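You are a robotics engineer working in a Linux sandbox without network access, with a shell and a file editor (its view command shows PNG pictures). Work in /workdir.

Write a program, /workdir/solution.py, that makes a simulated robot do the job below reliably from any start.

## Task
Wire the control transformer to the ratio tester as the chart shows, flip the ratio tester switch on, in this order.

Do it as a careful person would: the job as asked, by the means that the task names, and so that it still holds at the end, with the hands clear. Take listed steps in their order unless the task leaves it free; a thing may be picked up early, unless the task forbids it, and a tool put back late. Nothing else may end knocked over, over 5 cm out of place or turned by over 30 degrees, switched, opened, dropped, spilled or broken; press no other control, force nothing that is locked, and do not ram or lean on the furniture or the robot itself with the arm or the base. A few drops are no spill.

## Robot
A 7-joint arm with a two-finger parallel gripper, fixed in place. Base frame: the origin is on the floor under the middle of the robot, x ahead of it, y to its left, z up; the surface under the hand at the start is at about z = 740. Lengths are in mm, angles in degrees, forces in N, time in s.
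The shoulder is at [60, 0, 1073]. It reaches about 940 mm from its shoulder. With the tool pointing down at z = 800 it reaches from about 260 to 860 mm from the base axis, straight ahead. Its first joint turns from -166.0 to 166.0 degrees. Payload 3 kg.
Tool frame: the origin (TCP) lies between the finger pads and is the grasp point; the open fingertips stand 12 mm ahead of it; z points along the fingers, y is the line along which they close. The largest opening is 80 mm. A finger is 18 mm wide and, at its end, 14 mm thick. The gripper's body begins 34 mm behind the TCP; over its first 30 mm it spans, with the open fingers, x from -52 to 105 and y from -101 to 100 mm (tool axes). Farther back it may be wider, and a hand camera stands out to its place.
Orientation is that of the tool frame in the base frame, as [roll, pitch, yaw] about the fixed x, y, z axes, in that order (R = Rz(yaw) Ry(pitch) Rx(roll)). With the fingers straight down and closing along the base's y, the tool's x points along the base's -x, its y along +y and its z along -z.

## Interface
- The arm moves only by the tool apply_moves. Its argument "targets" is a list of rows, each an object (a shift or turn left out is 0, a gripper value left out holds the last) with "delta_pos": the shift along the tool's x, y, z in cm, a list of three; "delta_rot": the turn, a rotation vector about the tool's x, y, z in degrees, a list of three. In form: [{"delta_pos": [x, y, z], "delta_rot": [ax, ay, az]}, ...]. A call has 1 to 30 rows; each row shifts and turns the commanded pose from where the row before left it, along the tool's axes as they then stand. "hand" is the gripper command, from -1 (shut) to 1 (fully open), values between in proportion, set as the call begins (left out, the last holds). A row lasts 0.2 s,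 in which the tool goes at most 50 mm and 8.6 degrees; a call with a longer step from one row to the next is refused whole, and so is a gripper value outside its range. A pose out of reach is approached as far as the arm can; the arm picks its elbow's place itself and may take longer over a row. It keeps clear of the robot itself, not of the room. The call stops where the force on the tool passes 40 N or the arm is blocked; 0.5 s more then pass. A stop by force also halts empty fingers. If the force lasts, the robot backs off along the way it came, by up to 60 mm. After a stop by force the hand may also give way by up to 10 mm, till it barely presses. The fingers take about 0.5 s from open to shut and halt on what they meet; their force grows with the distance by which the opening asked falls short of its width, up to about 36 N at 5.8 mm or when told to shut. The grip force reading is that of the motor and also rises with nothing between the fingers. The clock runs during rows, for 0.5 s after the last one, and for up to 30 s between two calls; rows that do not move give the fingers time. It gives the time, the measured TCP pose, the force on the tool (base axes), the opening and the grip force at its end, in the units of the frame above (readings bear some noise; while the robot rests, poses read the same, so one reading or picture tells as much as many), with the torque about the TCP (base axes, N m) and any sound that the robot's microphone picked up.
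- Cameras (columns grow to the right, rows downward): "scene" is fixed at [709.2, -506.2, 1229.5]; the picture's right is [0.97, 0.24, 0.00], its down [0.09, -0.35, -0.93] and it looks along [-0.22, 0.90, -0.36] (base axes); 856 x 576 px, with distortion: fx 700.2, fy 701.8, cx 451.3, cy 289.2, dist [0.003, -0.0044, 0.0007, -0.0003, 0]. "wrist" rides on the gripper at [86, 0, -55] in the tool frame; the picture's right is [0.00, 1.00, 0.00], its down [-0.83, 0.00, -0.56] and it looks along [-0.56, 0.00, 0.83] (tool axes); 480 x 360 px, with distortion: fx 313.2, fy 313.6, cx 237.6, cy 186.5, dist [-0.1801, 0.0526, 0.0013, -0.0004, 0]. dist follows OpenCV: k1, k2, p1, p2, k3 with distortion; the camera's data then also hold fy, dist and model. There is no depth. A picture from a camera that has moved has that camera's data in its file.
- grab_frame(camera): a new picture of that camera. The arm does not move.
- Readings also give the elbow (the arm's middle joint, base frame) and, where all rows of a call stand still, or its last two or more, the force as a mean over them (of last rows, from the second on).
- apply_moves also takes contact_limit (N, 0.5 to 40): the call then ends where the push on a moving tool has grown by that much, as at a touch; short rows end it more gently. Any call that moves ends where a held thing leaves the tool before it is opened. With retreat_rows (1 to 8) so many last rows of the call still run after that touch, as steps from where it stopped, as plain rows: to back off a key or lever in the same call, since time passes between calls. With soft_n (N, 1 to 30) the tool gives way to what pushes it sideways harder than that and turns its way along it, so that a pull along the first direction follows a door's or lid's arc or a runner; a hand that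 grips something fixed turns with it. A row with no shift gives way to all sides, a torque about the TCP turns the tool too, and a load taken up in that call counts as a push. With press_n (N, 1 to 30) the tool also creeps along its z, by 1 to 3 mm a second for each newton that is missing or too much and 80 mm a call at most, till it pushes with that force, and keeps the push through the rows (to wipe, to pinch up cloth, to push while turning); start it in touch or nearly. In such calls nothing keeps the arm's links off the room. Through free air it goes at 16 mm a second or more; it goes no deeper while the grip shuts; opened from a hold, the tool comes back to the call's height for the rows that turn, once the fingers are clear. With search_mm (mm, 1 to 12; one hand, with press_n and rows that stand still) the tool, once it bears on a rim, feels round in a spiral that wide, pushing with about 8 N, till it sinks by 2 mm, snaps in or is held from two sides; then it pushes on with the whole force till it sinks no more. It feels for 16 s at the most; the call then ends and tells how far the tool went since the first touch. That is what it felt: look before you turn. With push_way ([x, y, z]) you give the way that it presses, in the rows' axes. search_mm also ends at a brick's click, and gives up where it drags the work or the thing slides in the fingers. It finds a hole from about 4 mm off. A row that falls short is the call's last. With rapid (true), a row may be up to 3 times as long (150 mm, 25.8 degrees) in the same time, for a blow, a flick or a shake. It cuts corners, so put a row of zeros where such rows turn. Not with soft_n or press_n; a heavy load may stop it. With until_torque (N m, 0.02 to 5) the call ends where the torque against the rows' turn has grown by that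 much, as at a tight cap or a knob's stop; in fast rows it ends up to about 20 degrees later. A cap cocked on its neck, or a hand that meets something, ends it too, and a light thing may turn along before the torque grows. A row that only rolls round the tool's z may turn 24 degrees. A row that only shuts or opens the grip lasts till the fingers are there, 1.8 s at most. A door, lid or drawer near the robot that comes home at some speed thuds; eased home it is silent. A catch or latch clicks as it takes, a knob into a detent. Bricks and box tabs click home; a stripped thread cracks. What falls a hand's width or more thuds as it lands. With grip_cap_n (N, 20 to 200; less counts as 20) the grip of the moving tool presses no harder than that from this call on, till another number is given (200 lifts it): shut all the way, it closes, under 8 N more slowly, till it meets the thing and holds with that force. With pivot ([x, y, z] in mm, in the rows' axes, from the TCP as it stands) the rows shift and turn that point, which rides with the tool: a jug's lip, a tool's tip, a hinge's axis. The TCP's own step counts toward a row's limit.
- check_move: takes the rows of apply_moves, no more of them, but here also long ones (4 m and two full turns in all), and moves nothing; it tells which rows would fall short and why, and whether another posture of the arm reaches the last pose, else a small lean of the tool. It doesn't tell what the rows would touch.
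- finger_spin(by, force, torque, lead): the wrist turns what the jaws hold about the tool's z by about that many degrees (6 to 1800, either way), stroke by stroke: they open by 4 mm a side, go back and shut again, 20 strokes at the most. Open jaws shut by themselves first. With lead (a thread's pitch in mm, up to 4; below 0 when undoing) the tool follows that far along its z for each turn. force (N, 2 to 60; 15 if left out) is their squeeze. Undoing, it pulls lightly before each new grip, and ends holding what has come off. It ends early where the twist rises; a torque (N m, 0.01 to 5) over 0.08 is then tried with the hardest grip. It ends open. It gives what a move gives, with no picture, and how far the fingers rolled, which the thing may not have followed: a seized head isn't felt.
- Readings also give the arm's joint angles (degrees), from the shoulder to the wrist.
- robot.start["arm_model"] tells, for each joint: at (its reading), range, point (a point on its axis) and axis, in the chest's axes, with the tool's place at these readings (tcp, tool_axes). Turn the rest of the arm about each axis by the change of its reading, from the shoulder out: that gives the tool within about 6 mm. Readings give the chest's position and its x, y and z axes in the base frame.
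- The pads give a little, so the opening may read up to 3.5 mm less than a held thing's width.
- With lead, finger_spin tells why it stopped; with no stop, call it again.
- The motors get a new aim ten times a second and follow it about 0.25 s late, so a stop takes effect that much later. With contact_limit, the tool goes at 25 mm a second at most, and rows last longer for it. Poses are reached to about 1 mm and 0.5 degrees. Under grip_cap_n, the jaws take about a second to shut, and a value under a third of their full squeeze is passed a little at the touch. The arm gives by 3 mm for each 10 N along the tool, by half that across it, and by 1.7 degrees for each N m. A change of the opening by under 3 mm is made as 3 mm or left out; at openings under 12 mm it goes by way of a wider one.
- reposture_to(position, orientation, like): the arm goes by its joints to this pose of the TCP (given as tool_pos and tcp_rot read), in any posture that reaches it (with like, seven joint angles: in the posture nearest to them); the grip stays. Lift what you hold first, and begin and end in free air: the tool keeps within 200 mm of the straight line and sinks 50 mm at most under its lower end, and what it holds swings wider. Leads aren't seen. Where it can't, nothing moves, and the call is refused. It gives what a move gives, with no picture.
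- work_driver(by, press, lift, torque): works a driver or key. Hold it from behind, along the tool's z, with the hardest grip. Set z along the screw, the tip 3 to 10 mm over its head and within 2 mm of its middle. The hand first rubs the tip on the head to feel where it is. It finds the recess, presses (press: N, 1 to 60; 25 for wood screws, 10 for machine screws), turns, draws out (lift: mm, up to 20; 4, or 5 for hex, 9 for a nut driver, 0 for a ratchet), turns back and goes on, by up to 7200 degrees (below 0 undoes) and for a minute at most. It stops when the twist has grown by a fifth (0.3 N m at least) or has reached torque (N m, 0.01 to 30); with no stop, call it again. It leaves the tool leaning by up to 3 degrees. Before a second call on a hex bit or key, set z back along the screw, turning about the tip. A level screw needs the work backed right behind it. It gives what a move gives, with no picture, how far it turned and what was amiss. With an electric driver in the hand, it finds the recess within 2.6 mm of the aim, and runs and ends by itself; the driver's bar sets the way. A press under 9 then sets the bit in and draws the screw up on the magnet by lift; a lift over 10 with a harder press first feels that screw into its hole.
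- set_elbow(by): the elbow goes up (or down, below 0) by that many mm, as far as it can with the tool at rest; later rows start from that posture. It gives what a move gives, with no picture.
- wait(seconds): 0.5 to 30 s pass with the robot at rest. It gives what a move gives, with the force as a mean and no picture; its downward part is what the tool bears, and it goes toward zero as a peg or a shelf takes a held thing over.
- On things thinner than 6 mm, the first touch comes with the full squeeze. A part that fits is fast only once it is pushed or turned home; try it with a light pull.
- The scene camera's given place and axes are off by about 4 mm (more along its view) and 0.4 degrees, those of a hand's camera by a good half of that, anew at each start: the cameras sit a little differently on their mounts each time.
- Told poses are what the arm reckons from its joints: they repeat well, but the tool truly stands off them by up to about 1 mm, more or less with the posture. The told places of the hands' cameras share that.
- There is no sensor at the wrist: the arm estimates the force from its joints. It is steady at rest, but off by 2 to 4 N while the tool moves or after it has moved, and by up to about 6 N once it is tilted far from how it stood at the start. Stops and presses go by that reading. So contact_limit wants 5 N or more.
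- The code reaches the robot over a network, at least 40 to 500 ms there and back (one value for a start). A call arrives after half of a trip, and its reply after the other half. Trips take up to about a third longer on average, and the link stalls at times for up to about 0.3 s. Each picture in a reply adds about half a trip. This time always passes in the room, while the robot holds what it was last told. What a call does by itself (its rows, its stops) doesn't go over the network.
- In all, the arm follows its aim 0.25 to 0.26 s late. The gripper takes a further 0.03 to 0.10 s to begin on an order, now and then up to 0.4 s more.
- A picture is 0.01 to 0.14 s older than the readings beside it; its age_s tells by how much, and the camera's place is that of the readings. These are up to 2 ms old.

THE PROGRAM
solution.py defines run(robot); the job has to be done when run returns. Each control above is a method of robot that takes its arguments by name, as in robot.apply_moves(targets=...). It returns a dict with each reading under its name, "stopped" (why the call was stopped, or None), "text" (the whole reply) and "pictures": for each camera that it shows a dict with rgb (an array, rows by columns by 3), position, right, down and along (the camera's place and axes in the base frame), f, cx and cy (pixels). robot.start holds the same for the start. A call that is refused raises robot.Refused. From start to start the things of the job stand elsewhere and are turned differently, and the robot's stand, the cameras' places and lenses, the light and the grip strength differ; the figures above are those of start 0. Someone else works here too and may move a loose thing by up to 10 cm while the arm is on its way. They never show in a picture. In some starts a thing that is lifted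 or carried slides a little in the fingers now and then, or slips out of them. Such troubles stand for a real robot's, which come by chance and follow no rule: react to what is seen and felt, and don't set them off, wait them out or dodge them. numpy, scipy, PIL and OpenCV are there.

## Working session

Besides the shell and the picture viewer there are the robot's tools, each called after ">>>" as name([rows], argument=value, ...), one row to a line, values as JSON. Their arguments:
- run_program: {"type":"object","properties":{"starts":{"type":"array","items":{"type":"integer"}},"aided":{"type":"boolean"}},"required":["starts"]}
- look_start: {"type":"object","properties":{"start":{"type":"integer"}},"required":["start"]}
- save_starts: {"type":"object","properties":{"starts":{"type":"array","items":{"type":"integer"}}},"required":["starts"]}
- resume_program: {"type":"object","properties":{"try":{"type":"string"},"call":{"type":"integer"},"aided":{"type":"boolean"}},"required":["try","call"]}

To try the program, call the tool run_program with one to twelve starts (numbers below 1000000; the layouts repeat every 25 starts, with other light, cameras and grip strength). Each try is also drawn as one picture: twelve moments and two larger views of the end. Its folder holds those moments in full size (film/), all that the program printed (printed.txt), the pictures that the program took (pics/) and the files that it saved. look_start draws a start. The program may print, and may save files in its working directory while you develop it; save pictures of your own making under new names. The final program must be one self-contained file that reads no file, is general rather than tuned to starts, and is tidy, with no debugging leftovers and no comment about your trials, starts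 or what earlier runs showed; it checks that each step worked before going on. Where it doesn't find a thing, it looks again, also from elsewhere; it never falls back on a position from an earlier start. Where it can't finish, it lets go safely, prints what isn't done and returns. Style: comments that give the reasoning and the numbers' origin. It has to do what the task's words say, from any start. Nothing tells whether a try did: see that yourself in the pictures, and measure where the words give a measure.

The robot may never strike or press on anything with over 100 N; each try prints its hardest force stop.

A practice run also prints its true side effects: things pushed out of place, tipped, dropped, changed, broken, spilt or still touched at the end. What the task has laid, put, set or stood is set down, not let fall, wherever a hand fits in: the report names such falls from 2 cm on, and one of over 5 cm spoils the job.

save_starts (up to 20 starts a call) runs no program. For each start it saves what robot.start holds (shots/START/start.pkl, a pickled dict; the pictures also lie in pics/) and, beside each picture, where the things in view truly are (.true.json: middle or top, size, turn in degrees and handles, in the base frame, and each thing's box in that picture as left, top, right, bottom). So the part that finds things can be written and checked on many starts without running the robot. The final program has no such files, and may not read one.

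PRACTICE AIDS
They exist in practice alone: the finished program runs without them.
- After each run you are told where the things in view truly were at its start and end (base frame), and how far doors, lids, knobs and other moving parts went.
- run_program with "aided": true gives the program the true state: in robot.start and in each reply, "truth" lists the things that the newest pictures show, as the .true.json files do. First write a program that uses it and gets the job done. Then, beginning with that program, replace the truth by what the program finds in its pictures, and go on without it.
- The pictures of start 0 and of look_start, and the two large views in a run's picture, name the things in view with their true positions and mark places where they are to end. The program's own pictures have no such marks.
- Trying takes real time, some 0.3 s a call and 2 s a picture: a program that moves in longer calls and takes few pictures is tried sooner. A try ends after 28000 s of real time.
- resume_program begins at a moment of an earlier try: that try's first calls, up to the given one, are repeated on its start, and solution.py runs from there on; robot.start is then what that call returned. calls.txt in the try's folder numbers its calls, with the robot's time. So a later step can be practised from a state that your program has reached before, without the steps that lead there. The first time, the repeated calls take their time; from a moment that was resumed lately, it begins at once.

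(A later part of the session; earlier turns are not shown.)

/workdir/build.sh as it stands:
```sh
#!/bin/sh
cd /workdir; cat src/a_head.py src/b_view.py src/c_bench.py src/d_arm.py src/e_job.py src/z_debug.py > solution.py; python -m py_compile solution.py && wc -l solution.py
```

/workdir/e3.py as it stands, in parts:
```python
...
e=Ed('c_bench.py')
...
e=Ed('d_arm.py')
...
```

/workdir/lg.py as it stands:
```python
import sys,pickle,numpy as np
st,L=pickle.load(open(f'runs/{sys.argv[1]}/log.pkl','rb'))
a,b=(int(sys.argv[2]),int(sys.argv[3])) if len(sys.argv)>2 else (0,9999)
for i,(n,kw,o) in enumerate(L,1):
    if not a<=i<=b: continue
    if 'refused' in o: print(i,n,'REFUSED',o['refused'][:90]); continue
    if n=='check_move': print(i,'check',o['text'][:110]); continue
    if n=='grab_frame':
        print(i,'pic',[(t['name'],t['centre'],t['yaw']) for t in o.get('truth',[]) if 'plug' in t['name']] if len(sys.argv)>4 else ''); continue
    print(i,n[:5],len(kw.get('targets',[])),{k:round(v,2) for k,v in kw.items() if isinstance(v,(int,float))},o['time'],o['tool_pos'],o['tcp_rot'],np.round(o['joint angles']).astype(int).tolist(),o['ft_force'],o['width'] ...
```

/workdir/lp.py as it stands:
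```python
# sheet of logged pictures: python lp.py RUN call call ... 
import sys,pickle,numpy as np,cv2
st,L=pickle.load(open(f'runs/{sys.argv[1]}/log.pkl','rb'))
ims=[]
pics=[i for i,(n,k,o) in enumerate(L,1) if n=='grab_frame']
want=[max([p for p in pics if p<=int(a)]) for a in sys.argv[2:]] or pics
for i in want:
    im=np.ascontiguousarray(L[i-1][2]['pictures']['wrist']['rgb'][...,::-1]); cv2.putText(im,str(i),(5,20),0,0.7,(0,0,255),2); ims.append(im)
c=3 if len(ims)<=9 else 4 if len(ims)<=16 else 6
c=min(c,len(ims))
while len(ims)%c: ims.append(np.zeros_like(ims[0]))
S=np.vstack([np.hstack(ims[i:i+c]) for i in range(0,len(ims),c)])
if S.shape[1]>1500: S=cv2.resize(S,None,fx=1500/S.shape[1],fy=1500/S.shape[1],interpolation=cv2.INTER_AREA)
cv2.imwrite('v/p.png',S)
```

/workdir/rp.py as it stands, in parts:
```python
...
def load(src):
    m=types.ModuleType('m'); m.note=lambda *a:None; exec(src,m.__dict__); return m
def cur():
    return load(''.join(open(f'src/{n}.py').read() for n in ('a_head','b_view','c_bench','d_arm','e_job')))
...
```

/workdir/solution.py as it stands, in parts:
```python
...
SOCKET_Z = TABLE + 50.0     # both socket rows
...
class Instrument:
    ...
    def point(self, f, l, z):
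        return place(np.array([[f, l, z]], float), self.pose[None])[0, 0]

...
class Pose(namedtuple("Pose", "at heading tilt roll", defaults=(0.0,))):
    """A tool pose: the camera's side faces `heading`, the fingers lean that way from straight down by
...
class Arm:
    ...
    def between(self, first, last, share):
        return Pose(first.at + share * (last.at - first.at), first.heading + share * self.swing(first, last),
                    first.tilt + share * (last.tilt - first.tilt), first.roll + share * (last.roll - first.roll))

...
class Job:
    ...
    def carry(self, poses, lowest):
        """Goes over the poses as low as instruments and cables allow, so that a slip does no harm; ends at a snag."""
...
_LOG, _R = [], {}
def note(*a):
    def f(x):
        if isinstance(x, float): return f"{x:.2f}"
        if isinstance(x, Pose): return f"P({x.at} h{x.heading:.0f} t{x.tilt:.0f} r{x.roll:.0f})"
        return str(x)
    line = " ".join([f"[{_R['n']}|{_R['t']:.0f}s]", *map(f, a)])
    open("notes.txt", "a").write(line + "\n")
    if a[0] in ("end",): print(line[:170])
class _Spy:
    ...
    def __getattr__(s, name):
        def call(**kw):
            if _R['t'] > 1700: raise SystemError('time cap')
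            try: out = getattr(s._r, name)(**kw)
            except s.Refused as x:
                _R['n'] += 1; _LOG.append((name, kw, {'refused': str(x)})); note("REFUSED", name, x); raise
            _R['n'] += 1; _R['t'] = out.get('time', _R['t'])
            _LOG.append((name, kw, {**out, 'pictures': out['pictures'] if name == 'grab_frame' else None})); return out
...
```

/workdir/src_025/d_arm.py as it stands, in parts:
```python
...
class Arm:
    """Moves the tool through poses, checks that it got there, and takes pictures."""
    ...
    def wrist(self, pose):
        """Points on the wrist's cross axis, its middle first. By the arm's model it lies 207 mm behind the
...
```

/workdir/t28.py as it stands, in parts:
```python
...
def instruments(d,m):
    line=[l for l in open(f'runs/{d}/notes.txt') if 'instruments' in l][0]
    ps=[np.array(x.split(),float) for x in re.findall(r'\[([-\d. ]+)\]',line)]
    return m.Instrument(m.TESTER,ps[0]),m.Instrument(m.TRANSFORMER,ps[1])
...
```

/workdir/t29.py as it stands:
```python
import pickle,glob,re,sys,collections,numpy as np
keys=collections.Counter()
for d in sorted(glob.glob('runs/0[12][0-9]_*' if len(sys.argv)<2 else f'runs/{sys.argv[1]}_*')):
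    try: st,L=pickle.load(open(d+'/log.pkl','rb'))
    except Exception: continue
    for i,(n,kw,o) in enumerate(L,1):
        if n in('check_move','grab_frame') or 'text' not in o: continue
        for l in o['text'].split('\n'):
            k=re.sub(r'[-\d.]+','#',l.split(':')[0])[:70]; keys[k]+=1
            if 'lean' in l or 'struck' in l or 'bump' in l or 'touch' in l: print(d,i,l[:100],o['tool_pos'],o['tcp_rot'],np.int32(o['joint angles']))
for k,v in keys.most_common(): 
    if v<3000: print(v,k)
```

```bash
cd /workdir && grep -n "" runs/025_start148/notes.txt | sed -n '/fetch blue/,$p' | cut -c1-170 | head -48; python lp.py 025_start148 376 379 440 443; python lg.py 025_start148 370 404 | cut -c1-170
```

```text
74:[307|418s] fetch blue [317.8 592.8  66. ] 0.97 2
75:[310|418s] pull P([287.7 518.8 755. ] h591 t-25 r0) P([166.3 430.6 755. ] h567 t-25 r0) [230.3 478.6  38.6]
76:[313|429s] down [-0.7 -0.5  0.4] [1.0, -0.3, 1.4]
77:[314|430s] pinched cable 2.70
78:[327|471s] straightened 600 -45 [67.3, 13.6, 2.2, 113.1, -0.7, 53.3, -134.2]
79:[339|484s] straightened 600 -45 [70.2, 13.9, 2.9, 112.8, -1.0, 53.4, -134.4]
80:[339|484s] fetch blue [212.2 485.   68. ] 0.92 2
81:[343|484s] pull P([197.2 443.7 752.3] h613 t0 r0) P([ 78.1 458.3 752.3] h565 t0 r0) [122.  454.7  -3.1]
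82:[346|493s] down [-0.1  0.1  0.2] [-0.1, 1.0, 1.0]
83:[347|494s] pinched cable 2.90
84:[369|536s] fetch blue [143.8 461.2  32. ] 0.96 0
85:[373|540s] down [-0.3  0.2  0. ] [0.1, -0.6, 0.3]
86:[376|542s] nose [0.8 0.5] 0.84 12.20
87:[379|555s] nose [-0.4 -0.2] 0.83 12.20
88:[379|555s] sockets X2 845.00 {'X2': (array([0.8, 0.1]), 0.49)}
89:[379|555s] roll 0 5.00
90:[384|563s] probe 0 0 13.13 [-2.4, 0.3, 1.8] True
91:[386|566s] probe 0 2.20 13.20 [-7.9, -8.4, 2.0] False
92:[388|568s] probe 0 -2.20 13.27 [-0.6, 1.0, 0.6] True
93:[390|571s] probe 2.20 1 13.27 [-0.5, -1.4, 0.5] True
94:[392|574s] probe -2.20 -1 13.20 [0.0, 0.3, 0.2] True
95:[394|577s] probe -2.20 1 13.20 [0.9, 0.2, 0.8] True
96:[396|579s] probe 2.20 -1 13.41 [-1.3, -0.8, 0.7] True
97:[398|582s] probe 0 4.40 9.45 [-4.8, -2.0, 1.7] False
98:[399|583s] push 1 7.04 [-20.2   1.4   5.8] False  12.20
99:[400|585s] push -2 6.90 [-26.9  -0.4   6.4] False  12.20
100:[401|587s] push -4 6.76 [-31.7  -1.    7.4] False  12.20
101:[406|592s] push 1 4.92 [-10.7  -0.8   1.4] False  12.00
102:[407|594s] push -2 3.65 [-15.8  -0.6   2.1] False  12.00
103:[408|595s] push -4 2.94 [-17.7   1.    2.6] False  12.00
104:[409|597s] push -6 0.54 [-16.5  -0.1   3.1] False  12.00
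105:[410|598s] push -8 -1.09 [-18.8  -1.1   0.8] False snap 12.00
106:[418|612s] straightened 600 -45 [49.0, 13.7, 1.7, 113.1, -0.5, 53.2, -134.8]
107:[431|624s] ranks {'blue': (0, 0, 0, 0, 269)}
108:[436|628s] fetch blue [156.8 437.2  87. ] 0.97 0
109:[440|635s] down [1.  1.2 0.5] [-1.6, -1.1, 3.4]
110:[443|637s] nose [-0.5  0.1] 0.84 12.20
111:[446|657s] nose [-0.2 -0.1] 0.84 12.20
112:[446|657s] sockets 0 V 845.00 {'12 V': (array([ 0.8, -0.4]), 0.78), '0 V': (array([ 0.8, -0.3]), 0.8)}
113:[446|657s] roll 0 5.00
114:[451|665s] probe 0 0 10.09 [-4.3, -4.5, 1.7] False
115:[452|666s] push 1 5.00 [-12.4   0.4   4.5] False  12.20
116:[453|668s] push -2 2.59 [-13.9  -0.6   3.1] False  12.20
117:[454|669s] push -4 0.33 [-14.    1.7   3. ] False snap 12.20
118:[461|685s] tails {'H1': (np.float64(-0.3), 0.96), 'H2': (np.float64(-1.2), 0.97), 'X1': (np.float64(-0.2), 0.96), 'X2': (np.float64(-0.7), 0.97)}
119:[463|688s] tails {'230 V': (np.float64(0.7), 0.96), 'N': (np.float64(0.4), 0.93), '24 V': (np.float64(0.7), 0.94), '0 V': (np.float64(-0.4), 0.97)}
120:[465|690s] lever [-10.    0.8   0. ] 188.6186
121:[471|699s] lever [11.5  0.4  0. ] 194.34816
370 check every row is in reach
371 apply 2 {'hand': np.float64(-0.3)} 537.4 [137.5, 457.1, 889.7] [179.7, -24.9, 32.1] [101, 3, -22, 149, -58, 20, -78] [-0.7, -0.3, 0.4] 27.9  
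372 apply 3 {} 538.7 [137.5, 457.1, 770.0] [-179.9, -24.8, 31.9] [108, 28, -30, 139, -85, 6, -45] [0.0, 1.0, 1.6] 27.9  
373 apply 4 {'contact_limit': 8} 540.1 [137.5, 457.7, 755.9] [-179.9, -24.8, 31.9] [108, 31, -30, 136, -89, 4, -40] [0.1, -0.6, 0.3] 27.9  
374 apply 1 {'hand': -1.0} 541.0 [137.6, 457.6, 755.9] [-180.0, -24.8, 31.9] [108, 31, -30, 136, -89, 4, -40] [0.2, -0.6, 0.4] 12.2  
375 apply 1 {} 541.8 [137.4, 456.8, 791.7] [-179.8, -25.1, 31.9] [106, 23, -29, 141, -80, 8, -52] [1.0, -0.1, -0.3] 12.2  
376 pic 
377 apply 8 {'contact_limit': 14.0} 554.2 [366.5, 387.6, 844.9] [179.9, -29.9, 44.9] [54, 19, -8, 129, -146, -2, -31] [-0.2, 0.0, 0.9] 12.2  
378 apply 1 {} 555.0 [366.4, 387.7, 845.1] [179.9, -29.9, 44.9] [54, 19, -8, 129, -146, -2, -31] [-0.3, 0.0, 1.0] 12.2  
379 pic 
380 apply 3 {'contact_limit': 14.0} 558.4 [412.1, 432.9, 844.9] [-179.9, -25.2, 44.8] [69, 32, -26, 111, -139, -18, -32] [-0.8, -0.3, -0.1] 12.2  
381 apply 2 {} 559.4 [412.3, 432.9, 815.0] [-179.9, -25.3, 44.8] [63, 34, -20, 112, -138, -14, -35] [0.6, -0.1, 0.1] 12.2  
382 apply 2 {} 560.3 [412.2, 432.9, 798.9] [-180.0, -25.3, 44.9] [60, 36, -16, 111, -137, -12, -36] [-0.2, 0.5, 2.7] 12.2  
383 apply 1 {} 561.1 [416.0, 436.3, 799.4] [-179.9, -25.2, 44.8] [61, 36, -17, 110, -137, -13, -36] [-2.1, 0.4, 1.1] 12.2  
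384 apply 6 {'contact_limit': 12} 563.2 [418.6, 439.1, 799.7] [-179.9, -24.6, 44.8] [62, 38, -19, 109, -136, -14, -36] [-2.4, 0.3, 1.8] 12.2 stopped in row 6: the force o
385 apply 1 {} 563.9 [416.1, 437.0, 801.2] [179.8, -25.0, 44.9] [62, 37, -19, 110, -137, -14, -36] [-0.7, 0.5, -0.4] 12.2  
386 apply 6 {'contact_limit': 12} 565.7 [418.1, 439.5, 800.6] [-180.0, -24.8, 45.0] [62, 37, -19, 109, -136, -14, -36] [-7.9, -8.4, 2.0] 12.2  
387 apply 1 {} 566.6 [415.4, 437.2, 797.0] [-180.0, -25.5, 44.9] [60, 36, -17, 110, -137, -12, -37] [1.1, 1.0, 0.9] 12.2  
388 apply 6 {'contact_limit': 12} 568.4 [418.2, 439.3, 797.3] [-179.9, -25.1, 44.9] [61, 37, -18, 109, -136, -13, -37] [-0.6, 1.0, 0.6] 12.2 stopped in row 6: the force o
389 apply 1 {} 569.2 [413.9, 438.6, 800.0] [-179.9, -25.2, 45.0] [61, 36, -18, 110, -136, -13, -37] [-1.1, 0.5, 0.2] 12.2  
390 apply 6 {'contact_limit': 12} 571.0 [416.8, 440.7, 799.8] [-180.0, -24.7, 45.1] [63, 37, -20, 109, -136, -14, -37] [-0.5, -1.4, 0.5] 12.2 stopped in row 6: the force 
391 apply 1 {} 572.0 [416.6, 436.1, 798.7] [179.9, -25.7, 45.1] [60, 36, -16, 111, -136, -12, -38] [-1.3, -0.1, 1.1] 12.2  
392 apply 6 {'contact_limit': 12} 573.9 [419.7, 437.9, 799.1] [-179.9, -25.0, 45.1] [61, 37, -18, 109, -136, -14, -38] [0.0, 0.3, 0.2] 12.2 stopped in row 6: the force on
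393 apply 1 {} 574.7 [416.3, 436.1, 800.2] [179.8, -25.4, 44.8] [61, 36, -18, 111, -136, -12, -37] [-0.4, -0.7, 0.6] 12.2  
394 apply 6 {'contact_limit': 12} 576.7 [419.5, 438.1, 800.6] [179.8, -24.9, 44.9] [62, 37, -20, 109, -135, -14, -37] [0.9, 0.2, 0.8] 12.2 stopped in row 6: the force on 
395 apply 1 {} 577.4 [413.9, 438.4, 797.7] [179.9, -25.6, 44.8] [61, 36, -17, 111, -135, -12, -38] [0.2, 1.0, 1.9] 12.2  
396 apply 6 {'contact_limit': 12} 579.3 [415.7, 441.6, 798.0] [-180.0, -25.3, 44.9] [62, 37, -18, 110, -135, -13, -38] [-1.3, -0.8, 0.7] 12.2 stopped in row 6: the force 
397 apply 1 {} 580.0 [416.5, 436.8, 803.8] [-179.9, -25.3, 44.9] [62, 36, -18, 110, -135, -13, -38] [0.8, -1.0, 1.8] 12.2  
398 apply 6 {'contact_limit': 12} 581.8 [420.9, 442.0, 804.1] [-179.9, -25.3, 44.9] [63, 37, -20, 109, -135, -14, -38] [-4.8, -2.0, 1.7] 12.2  
399 apply 5 {} 583.4 [422.7, 443.6, 804.0] [-179.8, -24.8, 44.9] [63, 38, -21, 108, -135, -16, -37] [-15.3, -13.3, 5.8] 12.2  
400 apply 5 {} 584.9 [422.8, 443.7, 804.0] [-179.9, -24.4, 45.0] [64, 38, -22, 107, -135, -16, -37] [-18.7, -19.3, 6.4] 12.2  
401 apply 7 {} 586.9 [422.9, 443.8, 803.9] [-180.0, -24.0, 45.2] [65, 39, -23, 106, -134, -17, -37] [-21.7, -23.1, 7.4] 12.2  
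402 apply 2 {} 587.8 [422.9, 443.8, 803.9] [-179.9, -24.1, 45.2] [65, 39, -22, 107, -134, -17, -37] [-4.1, -2.8, 3.0] 12.2  
403 apply 1 {'hand': -0.53} 589.5 [422.9, 443.8, 803.8] [-180.0, -24.1, 45.2] [65, 39, -23, 107, -134, -17, -37] [-1.0, -0.6, 1.0] 19.2  
404 apply 1 {} 590.3 [423.4, 443.8, 802.6] [-179.9, -24.8, 45.2] [63, 38, -21, 108, -134, -16, -38] [-0.2, -0.1, 1.4] 19.2  
```

View /workdir/v/p.png

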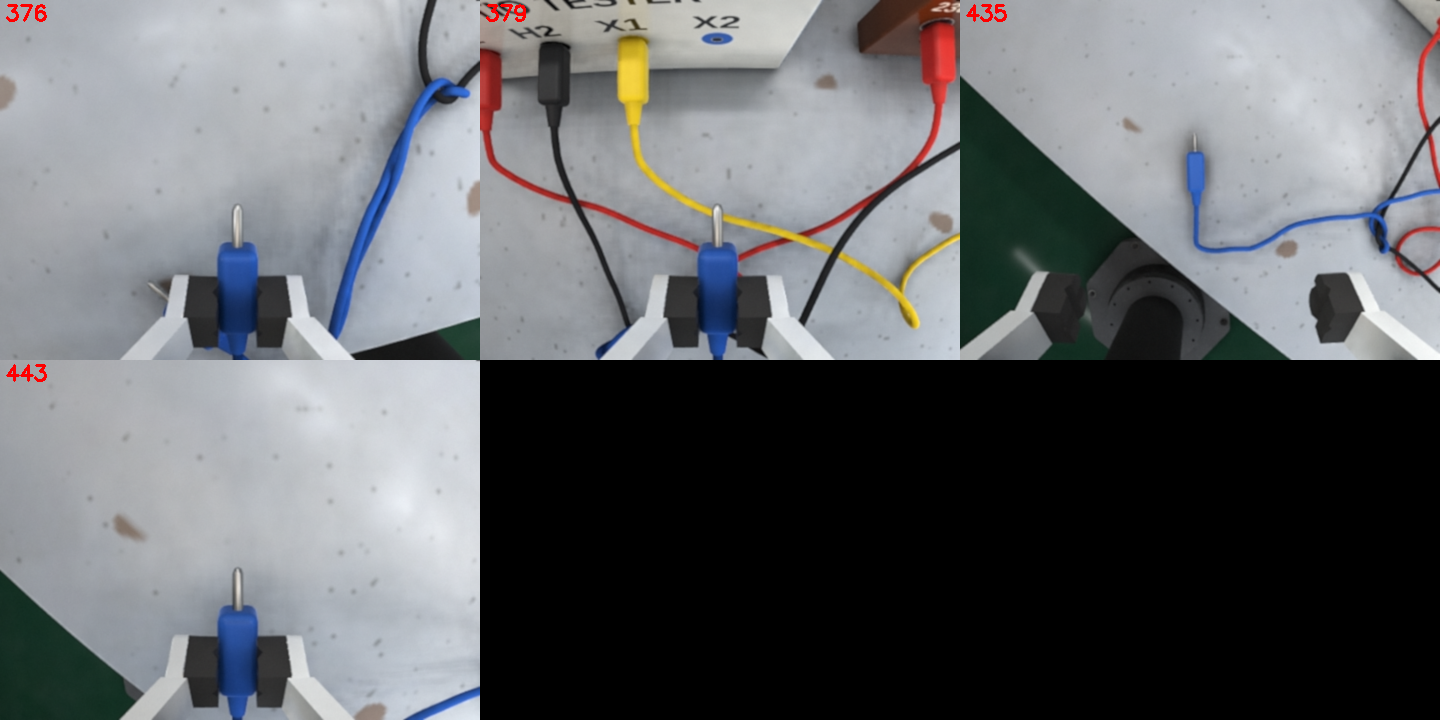

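```bash
cd /workdir && cat > src/z_inject.py <<'E'

# ---- practice only: injected faults ----
_aim, _next = Job.aim, Job.next_lead
def _aim2(self, instrument, socket):
    _R['aims'] = _R.get('aims', 0) + 1
    if _R['aims'] in (2, 5, 9):
        pose = Pose(instrument.point(-106, instrument.sockets[socket], SOCKET_Z + 55), instrument.heading, 30)
        route = self.route(pose)
        if _R['aims'] == 2: route = [self.arm.between(self.arm.pose, route[0], 0.6)]
        self.carry(route, SOCKET_Z + 55)
        note("INJECT slip", socket, self.arm.pose)
        zero = [{"delta_pos": [0, 0, 0], "delta_rot": [0, 0, 0]}] * 3
        self.arm.robot.apply_moves(targets=zero, hand=-0.3)
        self.arm.robot.apply_moves(targets=zero, hand=-1.0)
    if _R['aims'] >= 3 and instrument is self.transformer and not _R.get('moved'):
        _R['moved'] = True
        rng = np.random.default_rng(int(abs(self.transformer.pose[0]) * 10))
        shift = rng.uniform(-1, 1, 3) * [35, 70, 12]
        self.transformer.pose = np.array([*self.transformer.point(shift[0], shift[1], 0)[:2], self.transformer.heading + shift[2]])
        note("INJECT belief", shift)
    return _aim(self, instrument, socket)
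Job.aim = _aim2
_run3 = run
def run(robot):
    _R.pop('aims', None); _R.pop('moved', None)
    _run3(robot)
E
./build.sh; cat src/z_inject.py >> solution.py; sed -i "s/_R\['t'\] > 1700/_R['t'] > 2500/" solution.py; python -m py_compile solution.py
```

```text
1666 solution.py
```

>>> run_program(starts=[126,130,134,137,141,145])

```text
start 126: the program ran to its end; ended at 1076 s after 756 calls; force stops 0; side effects: none; picture: runs/026_start126/film.png
truly, at the start (base frame, mm): red test lead middle [534.0, -48.0, 742.0]; red plug middle [567.0, 86.0, 746.0], turned -24.0 degrees; red plug middle [613.0, 66.0, 746.0], turned -24.0 degrees; black test lead middle [69.0, 530.0, 742.0]; black plug middle [72.0, 668.0, 746.0], turned -12.0 degrees; black plug middle [121.0, 658.0, 746.0], turned -12.0 degrees; yellow test lead middle [673.0, 40.0, 742.0]; yellow plug middle [732.0, 165.0, 746.0], turned -36.0 degrees; yellow plug middle [773.0, 135.0, 746.0], turned -36.0 degrees; blue test lead middle [180.0, 437.0, 742.0]; blue plug middle [217.0, 570.0, 746.0], turned -26.0 degrees; blue plug middle [262.0, 548.0, 746.0], turned -26.0 degrees; ratio tester switch middle [431.0, 460.0, 862.0], turned to -25.0 degrees (shut -25.0, open 25.0); control transformer middle [539.0, 271.0, 802.0], turned -64.0 degrees
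truly, at the end (base frame, mm): red test lead middle [287.0, 351.0, 765.0]; red plug middle [427.0, 299.0, 790.0], turned -64.0 degrees; red plug middle [312.0, 503.0, 790.0], turned -45.0 degrees; black test lead middle [307.0, 322.0, 767.0]; black plug middle [442.0, 268.0, 790.0], turned -64.0 degrees; black plug middle [341.0, 475.0, 790.0], turned -45.0 degrees; yellow test lead middle [559.0, 10.0, 743.0]; yellow plug middle [481.0, 96.0, 749.0], turned -52.0 degrees; yellow plug middle [720.0, 124.0, 746.0], turned -56.0 degrees; blue test lead middle [249.0, 328.0, 754.0]; blue plug middle [254.0, 436.0, 749.0], turned -36.0 degrees; blue plug middle [397.0, 419.0, 790.0], turned -45.0 degrees; ratio tester switch middle [431.0, 460.0, 862.0], turned to -25.0 degrees (shut -25.0, open 25.0); control transformer middle [539.0, 271.0, 802.0], turned -64.0 degrees
truly, parts that move: ratio tester switch turns from -25 (shut) to 25 (open) degrees: -25 at the start, -25 to -25 on the way, -25 at the end
Trying again: the lead has slipped out of the fingers.
Trying again: socket 0 V is not where it was.
Trying again: the blue plug has slid in the fingers.
Trying again: the lead has slipped out of the fingers.
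Trying again: the lead has slipped out of the fingers.
Trying again: the hand could not be raised.
Trying again: the hand could not be raised.
Trying again: the hand could not be raised.
Trying again: the hand could not be raised.
Trying again: the hand could not be raised.
Trying again: the hand could not be raised.
Trying again: the hand could not be raised.
Trying again: the hand could not be raised.
Trying again: the hand was stopped (short of its aim).
Trying again: the hand was stopped (stopped in row 15: the arm was blocked (arm near the robot's body); the commanded pose is now the measured one).
Trying again: the hand was stopped (stopped in row 4: the force on the tool changed by as much as was asked; the commanded pose now lies on the row's line, as far along as the tool got).
Not done: the yellow lead is not in socket X1; the yellow lead is not in socket 24 V; the blue lead is not in socket 0 V; the tester is not switched on.
[756|1076s] end

start 130: the program ran to its end; ended at 1397 s after 873 calls; force stops 0; side effects: none; picture: runs/026_start130/film.png
truly, at the start (base frame, mm): red test lead middle [572.0, -206.0, 742.0]; red plug middle [710.0, -193.0, 746.0], turned -95.0 degrees; red plug middle [705.0, -243.0, 746.0], turned -95.0 degrees; black test lead middle [451.0, 508.0, 742.0]; black plug middle [587.0, 526.0, 746.0], turned -93.0 degrees; black plug middle [585.0, 476.0, 746.0], turned -93.0 degrees; yellow test lead middle [448.0, -311.0, 742.0]; yellow plug middle [586.0, -319.0, 746.0], turned -104.0 degrees; yellow plug middle [574.0, -368.0, 746.0], turned -104.0 degrees; blue test lead middle [360.0, 398.0, 742.0]; blue plug middle [498.0, 390.0, 746.0], turned -103.0 degrees; blue plug middle [486.0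, 342.0, 746.0], turned -103.0 degrees; ratio tester switch middle [630.0, 170.0, 862.0], turned to -25.0 degrees (shut -25.0, open 25.0); control transformer middle [722.0, -40.0, 802.0], turned -95.0 degrees
truly, at the end (base frame, mm): red test lead middle [511.0, 152.0, 776.0]; red plug middle [640.0, 41.0, 790.0], turned -95.0 degrees; red plug middle [576.0, 285.0, 790.0], turned -159.0 degrees; black test lead middle [499.0, 111.0, 775.0]; black plug middle [638.0, 7.0, 790.0], turned -95.0 degrees; black plug middle [576.0, 245.0, 790.0], turned -90.0 degrees; yellow test lead middle [502.0, 52.0, 784.0]; yellow plug middle [628.0, -106.0, 790.0], turned -96.0 degrees; yellow plug middle [576.0, 205.0, 790.0], turned -90.0 degrees; blue test lead middle [506.0, 51.0, 762.0]; blue plug middle [634.0, -38.0, 790.0], turned -95.0 degrees; blue plug middle [576.0, 165.0, 790.0], turned -90.0 degrees; ratio tester switch middle [650.0, 170.0, 862.0], turned to 25.0 degrees (shut -25.0, open 25.0); control transformer middle [722.0, -40.0, 802.0], turned -95.0 degrees
truly, parts that move: ratio tester switch turns from -25 (shut) to 25 (open) degrees: -25 at the start, -25 to 25 on the way, 25 at the end
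Trying again: the lead has slipped out of the fingers.
Trying again: socket 0 V is not where it was.
Trying again: the lead has slipped out of the fingers.
Trying again: the fingers did not get hold of the red lead (18.2).
Trying again: the hand was stopped (stopped in row 3: the force on the tool changed by as much as was asked; the commanded pose now lies on the row's line, as far along as the tool got).
Trying again: the lead has slipped out of the fingers.
Trying again: the fingers did not get hold of the red lead (18.2).
Trying again: the hand was stopped (short of its aim).
Done: all four leads are connected and the tester is switched on.
[873|1397s] end

start 134: the program ran to its end; ended at 1199 s after 760 calls; force stops 0; side effects: none; picture: runs/026_start134/film.png
truly, at the start (base frame, mm): red test lead middle [686.0, 133.0, 742.0]; red plug middle [716.0, 267.0, 746.0], turned -23.0 degrees; red plug middle [762.0, 248.0, 746.0], turned -23.0 degrees; black test lead middle [164.0, 725.0, 742.0]; black plug middle [279.0, 803.0, 746.0], turned -66.0 degrees; black plug middle [299.0, 757.0, 746.0], turned -66.0 degrees; yellow test lead middle [751.0, 71.0, 742.0]; yellow plug middle [794.0, 202.0, 746.0], turned -28.0 degrees; yellow plug middle [838.0, 179.0, 746.0], turned -28.0 degrees; blue test lead middle [303.0, 541.0, 742.0]; blue plug middle [312.0, 679.0, 746.0], turned -14.0 degrees; blue plug middle [361.0, 667.0, 746.0], turned -14.0 degrees; ratio tester switch middle [538.0, 566.0, 862.0], turned to -25.0 degrees (shut -25.0, open 25.0)
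truly, at the end (base frame, mm): red test lead middle [457.0, 441.0, 771.0]; red plug middle [586.0, 450.0, 790.0], turned -36.0 degrees; red plug middle [419.0, 609.0, 790.0], turned -44.0 degrees; black test lead middle [463.0, 429.0, 767.0]; black plug middle [614.0, 430.0, 790.0], turned -36.0 degrees; black plug middle [447.0, 581.0, 790.0], turned -45.0 degrees; yellow test lead middle [523.0, 390.0, 773.0]; yellow plug middle [706.0, 363.0, 790.0], turned -37.0 degrees; yellow plug middle [474.0, 552.0, 790.0], turned -45.0 degrees; blue test lead middle [512.0, 404.0, 766.0]; blue plug middle [503.0, 524.0, 790.0], turned -45.0 degrees; blue plug middle [650.0, 402.0, 790.0], turned -53.0 degrees; ratio tester switch middle [551.0, 579.0, 862.0], turned to 25.0 degrees (shut -25.0, open 25.0); control transformer middle [698.0, 477.0, 802.0], turned -36.0 degrees
truly, parts that move: ratio tester switch turns from -25 (shut) to 25 (open) degrees: -25 at the start, -25 to 25 on the way, 25 at the end
Trying again: the lead has slipped out of the fingers.
Trying again: the fingers did not get hold of the blue lead (0.0).
Trying again: the fingers did not get hold of the blue lead (0.0).
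Trying again: socket N is not where it was.
Trying again: the lead has slipped out of the fingers.
Trying again: the lead has slipped out of the fingers.
Trying again: the fingers did not get hold of the blue lead (18.0).
Done: all four leads are connected and the tester is switched on.
[760|1198s] end

start 137: the program ran to its end; ended at 1221 s after 834 calls; force stops 0; side effects: none; picture: runs/026_start137/film.png
truly, at the start (base frame, mm): red test lead middle [477.0, 90.0, 742.0]; red plug middle [548.0, 208.0, 746.0], turned -41.0 degrees; red plug middle [585.0, 175.0, 746.0], turned -41.0 degrees; black test lead middle [-84.0, 694.0, 742.0]; black plug middle [46.0, 740.0, 746.0], turned -81.0 degrees; black plug middle [54.0, 691.0, 746.0], turned -81.0 degrees; yellow test lead middle [683.0, 117.0, 742.0]; yellow plug middle [696.0, 255.0, 746.0], turned -16.0 degrees; yellow plug middle [744.0, 241.0, 746.0], turned -16.0 degrees; blue test lead middle [138.0, 732.0, 742.0]; blue plug middle [236.0, 831.0, 746.0], turned -80.0 degrees; blue plug middle [244.0, 782.0, 746.0], turned -80.0 degrees; ratio tester switch middle [396.0, 566.0, 862.0], turned to -25.0 degrees (shut -25.0, open 25.0)
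truly, at the end (base frame, mm): red test lead middle [283.0, 455.0, 768.0]; red plug middle [430.0, 441.0, 790.0], turned -54.0 degrees; red plug middle [276.0, 609.0, 790.0], turned -44.0 degrees; black test lead middle [298.0, 432.0, 772.0]; black plug middle [305.0, 581.0, 790.0], turned -45.0 degrees; black plug middle [451.0, 414.0, 791.0], turned 127.0 degrees; yellow test lead middle [345.0, 371.0, 779.0]; yellow plug middle [333.0, 552.0, 790.0], turned -45.0 degrees; blue test lead middle [348.0, 376.0, 778.0]; blue plug middle [478.0, 376.0, 790.0], turned 108.0 degrees; blue plug middle [362.0, 525.0, 790.0], turned -45.0 degrees; ratio tester switch middle [410.0, 580.0, 862.0], turned to 25.0 degrees (shut -25.0, open 25.0); control transformer middle [546.0, 434.0, 802.0], turned -53.0 degrees
truly, parts that move: ratio tester switch turns from -25 (shut) to 25 (open) degrees: -25 at the start, -25 to 25 on the way, 25 at the end
Trying again: the lead has slipped out of the fingers.
Trying again: socket N is not where it was.
Trying again: the fingers did not get hold of the black lead (16.0).
Trying again: the lead has slipped out of the fingers.
Trying again: the lead has slipped out of the fingers.
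Trying again: the fingers did not get hold of the black lead (17.6).
Trying again: the hand was stopped (stopped in row 5: the force on the tool changed by as much as was asked; the commanded pose now lies on the row's line, as far along as the tool got).
Done: all four leads are connected and the tester is switched on.
[834|1221s] end

start 141: the program ran to its end; ended at 1014 s after 634 calls; force stops 0; side effects: none; picture: runs/026_start141/film.png
truly, at the start (base frame, mm): red test lead middle [630.0, 220.0, 742.0]; red plug middle [666.0, 342.0, 746.0], turned -10.0 degrees; red plug middle [715.0, 333.0, 746.0], turned -10.0 degrees; black test lead middle [20.0, 664.0, 742.0]; black plug middle [110.0, 769.0, 746.0], turned -51.0 degrees; black plug middle [142.0, 730.0, 746.0], turned -51.0 degrees; yellow test lead middle [602.0, 107.0, 742.0]; yellow plug middle [697.0, 207.0, 746.0], turned -54.0 degrees; yellow plug middle [726.0, 167.0, 746.0], turned -54.0 degrees; blue test lead middle [163.0, 409.0, 742.0]; blue plug middle [178.0, 546.0, 746.0], turned -16.0 degrees; blue plug middle [226.0, 532.0, 746.0], turned -16.0 degrees; ratio tester switch middle [396.0, 566.0, 862.0], turned to -25.0 degrees (shut -25.0, open 25.0); control transformer middle [458.0, 394.0, 802.0], turned -66.0 degrees
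truly, at the end (base frame, mm): red test lead middle [220.0, 461.0, 764.0]; red plug middle [347.0, 425.0, 790.0], turned -66.0 degrees; red plug middle [275.0, 608.0, 790.0], turned -45.0 degrees; black test lead middle [242.0, 441.0, 763.0]; black plug middle [361.0, 394.0, 790.0], turned -66.0 degrees; black plug middle [305.0, 581.0, 790.0], turned -45.0 degrees; yellow test lead middle [294.0, 380.0, 777.0]; yellow plug middle [408.0, 290.0, 790.0], turned -66.0 degrees; yellow plug middle [333.0, 553.0, 790.0], turned -45.0 degrees; blue test lead middle [309.0, 362.0, 766.0]; blue plug middle [379.0, 351.0, 790.0], turned -66.0 degrees; blue plug middle [362.0, 525.0, 790.0], turned -45.0 degrees; ratio tester switch middle [410.0, 580.0, 862.0], turned to 25.0 degrees (shut -25.0, open 25.0); control transformer middle [458.0, 394.0, 802.0], turned -66.0 degrees
truly, parts that move: ratio tester switch turns from -25 (shut) to 25 (open) degrees: -25 at the start, -25 to 25 on the way, 25 at the end
Trying again: the lead has slipped out of the fingers.
Trying again: socket 0 V is not where it was.
Trying again: the lead has slipped out of the fingers.
Trying again: the lead has slipped out of the fingers.
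Done: all four leads are connected and the tester is switched on.
[634|1013s] end

start 145: the program ran to its end; ended at 2152 s after 1445 calls; force stops 0; side effects: none; picture: runs/026_start145/film.png
truly, at the start (base frame, mm): red test lead middle [564.0, 57.0, 742.0]; red plug middle [648.0, 166.0, 746.0], turned -48.0 degrees; red plug middle [681.0, 129.0, 746.0], turned -48.0 degrees; black test lead middle [96.0, 660.0, 742.0]; black plug middle [161.0, 782.0, 746.0], turned -39.0 degrees; black plug middle [200.0, 751.0, 746.0], turned -39.0 degrees; yellow test lead middle [792.0, 113.0, 742.0]; yellow plug middle [854.0, 236.0, 746.0], turned -37.0 degrees; yellow plug middle [894.0, 206.0, 746.0], turned -37.0 degrees; blue test lead middle [234.0, 385.0, 742.0]; blue plug middle [283.0, 514.0, 746.0], turned -31.0 degrees; blue plug middle [325.0, 488.0, 746.0], turned -31.0 degrees; ratio tester switch middle [467.0, 495.0, 862.0], turned to -25.0 degrees (shut -25.0, open 25.0)
truly, at the end (base frame, mm): red test lead middle [389.0, 449.0, 767.0]; red plug middle [565.0, 430.0, 790.0], turned -51.0 degrees; red plug middle [348.0, 538.0, 790.0], turned -45.0 degrees; black test lead middle [449.0, 383.0, 778.0]; black plug middle [376.0, 510.0, 790.0], turned -45.0 degrees; black plug middle [587.0, 403.0, 790.0], turned 129.0 degrees; yellow test lead middle [485.0, 341.0, 770.0]; yellow plug middle [404.0, 482.0, 790.0], turned -45.0 degrees; blue test lead middle [479.0, 334.0, 776.0]; blue plug middle [433.0, 454.0, 790.0], turned -44.0 degrees; blue plug middle [616.0, 368.0, 790.0], turned -50.0 degrees; ratio tester switch middle [480.0, 509.0, 862.0], turned to 25.0 degrees (shut -25.0, open 25.0); control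 transformer middle [681.0, 428.0, 802.0], turned -51.0 degrees
truly, parts that move: ratio tester switch turns from -25 (shut) to 25 (open) degrees: -25 at the start, -25 to 25 on the way, 25 at the end
Trying again: the lead has slipped out of the fingers.
Trying again: the hand was stopped (stopped in row 3: the force on the tool changed by as much as was asked; the commanded pose now lies on the row's line, as far along as the tool got).
Trying again: the hand was stopped (stopped in row 4: the force on the tool changed by as much as was asked; the commanded pose now lies on the row's line, as far along as the tool got).
Trying again: the hand was stopped (stopped in row 5: the force on the tool changed by as much as was asked; the commanded pose now lies on the row's line, as far along as the tool got).
Trying again: the lead has slipped out of the fingers.
Trying again: socket N is not where it was.
Trying again: the lead has slipped out of the fingers.
Trying again: the fingers did not get hold of the blue lead (0.0).
Trying again: the fingers did not get hold of the blue lead (18.0).
Trying again: the fingers did not get hold of the blue lead (17.6).
Trying again: the fingers did not get hold of the black lead (18.0).
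Trying again: the fingers did not get hold of the black lead (18.0).
Trying again: the fingers did not get hold of the black lead (17.6).
Trying again: the hand could not be raised.
Trying again: the fingers did not get hold of the blue lead (18.4).
Trying again: the fingers did not get hold of the blue lead (0.0).
Done: all four leads are connected and the tester is switched on.
[1445|2152s] end
```

```bash
cd /workdir && ./build.sh; grep -n "TROUBLE\|INJECT\|straightened\|travel short\|fetch\|lay down\|pull\|REFUSED" runs/026_start126/notes.txt | cut -d: -f2- | sed 's/the commanded pose now lies on the row.s line, as far along as the tool got//' | cut -c1-210 | tail -42; python t29.py 026 | cut -c1-200 | grep -v "^[0-9]* \(time\|tool_pos\|tcp_rot\|ft_\|width\|finger\|joint\|elbow\|chest\)"
```

```text
1666 solution.py
[348|498s] TROUBLE the lead has slipped out of the fingers send<try_move<move<carry [358 225 843] [   6    4   24  152 -149    7  -27] [0.1, -0.3, 1.3]
[381|545s] straightened 600 -45 [40.8, 13.8, 2.7, 113.0, -1.0, 53.3, -134.1]
[382|545s] fetch black [388.2 253.2 323. ] 0.99 0
[410|588s] straightened 600 -45 [35.3, 13.8, -0.1, 113.0, -0.2, 53.4, -134.9]
[442|614s] straightened 600 -45 [5.1, 13.7, 0.5, 113.0, -0.1, 53.3, -135.0]
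[443|614s] fetch red [565.8  85.   66. ] 0.98 0
[469|666s] straightened 600 -45 [36.8, 13.7, 2.7, 113.0, -1.0, 53.3, -134.3]
[492|692s] straightened 600 -45 [7.2, 13.8, 1.9, 112.8, -0.4, 53.5, -134.8]
[493|692s] fetch red [590.5  69.5 351. ] 0.98 0
[538|762s] fetch yellow [731.2 163.5  55. ] 0.96 0
[546|790s] INJECT slip 24 V P([411.1 123.8 846. ] h26 t29 r0)
[549|794s] TROUBLE the lead has slipped out of the fingers send<try_move<move<carry [411 123 845] [  -6   10   21  173   -4  -32 -188] [0.6, 0.3, 1.1]
[556|811s] travel short P([422.8 212.5 970. ] h206 t0 r0) [-113.0, 2.9, 163.6, 168.3, 62.9, -18.6, -208.3]
[561|815s] TROUBLE the hand could not be raised straighten<travel<face<refind_transformer [383 210 941] [-101    7  159  168   67  -29 -208] [0.2, 0.0, 0.9]
[564|818s] travel short P([422.8 212.5 970. ] h206 t0 r0) [-102.2, 6.7, 160.0, 167.5, 70.4, -28.9, -209.8]
[569|822s] TROUBLE the hand could not be raised straighten<travel<face<refind_transformer [382 217 958] [-100    8  160  168   70  -32 -208] [0.1, -0.6, 0.5]
[572|824s] travel short P([422.8 212.5 970. ] h206 t0 r0) [-100.2, 7.9, 160.3, 167.1, 72.3, -32.5, -208.9]
[577|828s] TROUBLE the hand could not be raised straighten<travel<face<refind_transformer [383 223 960] [ -99    7  160  166   73  -32 -209] [1.0, -0.9, 0.7]
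[580|831s] travel short P([422.8 212.5 970. ] h206 t0 r0) [-99.2, 6.7, 160.4, 165.4, 75.0, -33.0, -209.1]
[585|835s] TROUBLE the hand could not be raised straighten<travel<face<refind_transformer [384 227 963] [ -98    7  160  165   74  -33 -208] [0.1, -1.4, 1.4]
[588|837s] travel short P([422.8 212.5 970. ] h206 t0 r0) [-98.9, 7.1, 159.8, 165.3, 73.8, -33.0, -208.0]
[593|841s] TROUBLE the hand could not be raised straighten<travel<face<refind_transformer [386 232 967] [ -98    7  159  164   74  -32 -209] [0.4, -1.4, 1.7]
[596|844s] travel short P([422.8 212.5 970. ] h206 t0 r0) [-97.8, 5.5, 159.7, 162.9, 78.0, -33.0, -208.5]
[601|848s] TROUBLE the hand could not be raised straighten<travel<face<refind_transformer [388 237 965] [ -97    5  159  162   78  -32 -208] [0.3, -2.1, 0.5]
[604|850s] travel short P([422.8 212.5 970. ] h206 t0 r0) [-97.1, 4.5, 159.4, 161.7, 79.5, -33.3, -208.4]
[609|854s] TROUBLE the hand could not be raised straighten<travel<face<refind_transformer [389 241 966] [ -96    4  159  160   80  -33 -208] [-0.2, -1.5, 0.4]
[612|857s] travel short P([422.8 212.5 970. ] h206 t0 r0) [-96.7, 4.4, 159.2, 160.9, 80.2, -33.0, -208.9]
[617|861s] TROUBLE the hand could not be raised straighten<travel<face<refind_transformer [390 246 968] [ -96    4  158  159   81  -32 -209] [-0.5, -0.3, 0.6]
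[620|864s] travel short P([422.8 212.5 970. ] h206 t0 r0) [-96.1, 4.1, 158.8, 160.1, 80.5, -32.6, -208.2]
[625|872s] straightened 600 -45 [33.0, 13.7, 3.9, 113.0, -1.4, 53.4, -134.2]
[652|906s] straightened 600 -45 [24.4, 13.7, 1.0, 112.9, -0.3, 53.5, -135.0]
[653|906s] fetch yellow [417.8 169.2  79. ] 0.87 0
[667|927s] TROUBLE the hand was stopped (short of its aim) move<plug_in<connect<work [463 150 824] [ 164  -19 -141  161   20  -23 -208] [-0.9, -0.2, 1.3]
[669|927s] lay down [480.2  88.8  21.9]
[683|967s] straightened 600 -45 [30.2, 13.8, 0.3, 112.9, -0.2, 53.4, -134.9]
[704|985s] TROUBLE the hand was stopped (stopped in row 15: the arm was blocked (arm near the robot's body); the commanded pose is now the measured one) travel<look<look_closely<fetch [369 184 921] [  58  -17  
[711|1003s] travel short P([423.2 214.5 970. ] h206 t0 r0) [-5.0, -8.6, 22.2, 173.6, -43.3, -15.7, -151.0]
[715|1010s] straightened 600 -45 [29.6, 13.7, 1.2, 113.0, -0.6, 53.3, -134.5]
[739|1038s] straightened 600 -45 [64.4, 13.7, 2.1, 113.0, -0.6, 53.4, -134.5]
[741|1038s] fetch blue [261.  432.2  54. ] 0.87 1
[748|1048s] lay down [209.  440.5  54. ]
[749|1053s] TROUBLE the hand was stopped (stopped in row 4: the force on the tool changed by as much as was asked; ) move<carry<deposit<lay_down [225 441 818] [ 76  16  -5 142   4  20  11] [7.2, 3.9, -3.1]
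325 mean force
83 out of reach, approached as far as the arm can
64 heard
34 stops so far
24 stopped in row #
```

```bash
cd /workdir && for s in 130 134 137; do grep "tails" runs/026_start$s/notes.txt | sed 's/np.float64//g' | cut -c1-200; done; python - <<'E'
import pickle,cv2,numpy as np,re
ims=[]
for s,k in ((130,0),(134,1),(137,1)):
    d=f'runs/026_start{s}'; st,L=pickle.load(open(d+'/log.pkl','rb'))
    c=[int(re.match(r'\[(\d+)',l).group(1)) for l in open(d+'/notes.txt') if 'tails' in l][-2:][k]
    ims.append(cv2.resize(L[c-1][2]['pictures']['wrist']['rgb'][:230,60:420,::-1],None,fx=1.4,fy=1.4,interpolation=cv2.INTER_CUBIC))
cv2.imwrite('v/p.png',np.hstack(ims))
E
python - <<'E'
from t28 import *
import glob
m=cur(); seen={}
for d in sorted(glob.glob('runs/02[015]_*')+glob.glob('runs/01[567]_*')):
    try: te,tr=instruments(d[5:],m); st,L=pickle.load(open(d+'/log.pkl','rb'))
    except Exception: continue
    lay=int(d.split('start')[1])%25
    class R: start=st
    a=m.Arm(R)
    w=min(np.linalg.norm(a.wrist(m.Pose(I.point(-106,l,845),I.heading,30))[0]-a.shoulder) for I in (te,tr) for l in I.sockets.values())
    j4=max(o['joint angles'][3] for n,k,o in L if 'joint angles' in o)
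    seen.setdefault(lay,[]).append((round(w),round(j4)))
for k,v in sorted(seen.items(),key=lambda e:e[1][0])[:10]: print(k,v)
E
```

```text
[863|1380s] tails {'H1': ((0.3), 0.97), 'H2': ((0.5), 0.99), 'X1': ((0.6), 0.96), 'X2': ((0.8), 0.97)}
[865|1383s] tails {'230 V': ((2.6), 0.96), 'N': ((1.2), 0.95), '24 V': ((1.5), 0.93), '0 V': ((0.5), 0.98)}
[750|1181s] tails {'H1': ((0.3), 0.97), 'H2': ((0.3), 0.99), 'X1': ((1.5), 0.96), 'X2': ((1.4), 0.98)}
[752|1183s] tails {'230 V': ((1.5), 0.97), 'N': ((1.0), 0.95), '24 V': ((1.7), 0.94), '0 V': ((1.9), 0.97)}
[824|1205s] tails {'H1': ((1.3), 0.97), 'H2': ((-0.2), 0.94), 'X1': ((1.2), 0.96), 'X2': ((0.3), 0.98)}
[826|1208s] tails {'230 V': ((2.1), 0.97), 'N': ((1.2), 0.93), '24 V': ((2.9), 0.94), '0 V': ((1.9), 0.98)}
16 [(208, 173), (209, 172)]
1 [(209, 163), (209, 160), (211, 174)]
4 [(210, 164), (210, 174), (211, 174)]
3 [(251, 169), (252, 167), (251, 173), (251, 173)]
2 [(269, 160), (268, 152), (268, 170)]
18 [(270, 161), (269, 163)]
21 [(275, 169), (274, 169)]
7 [(291, 158), (291, 162), (290, 171)]
17 [(293, 172), (293, 161)]
5 [(293, 174)]
```

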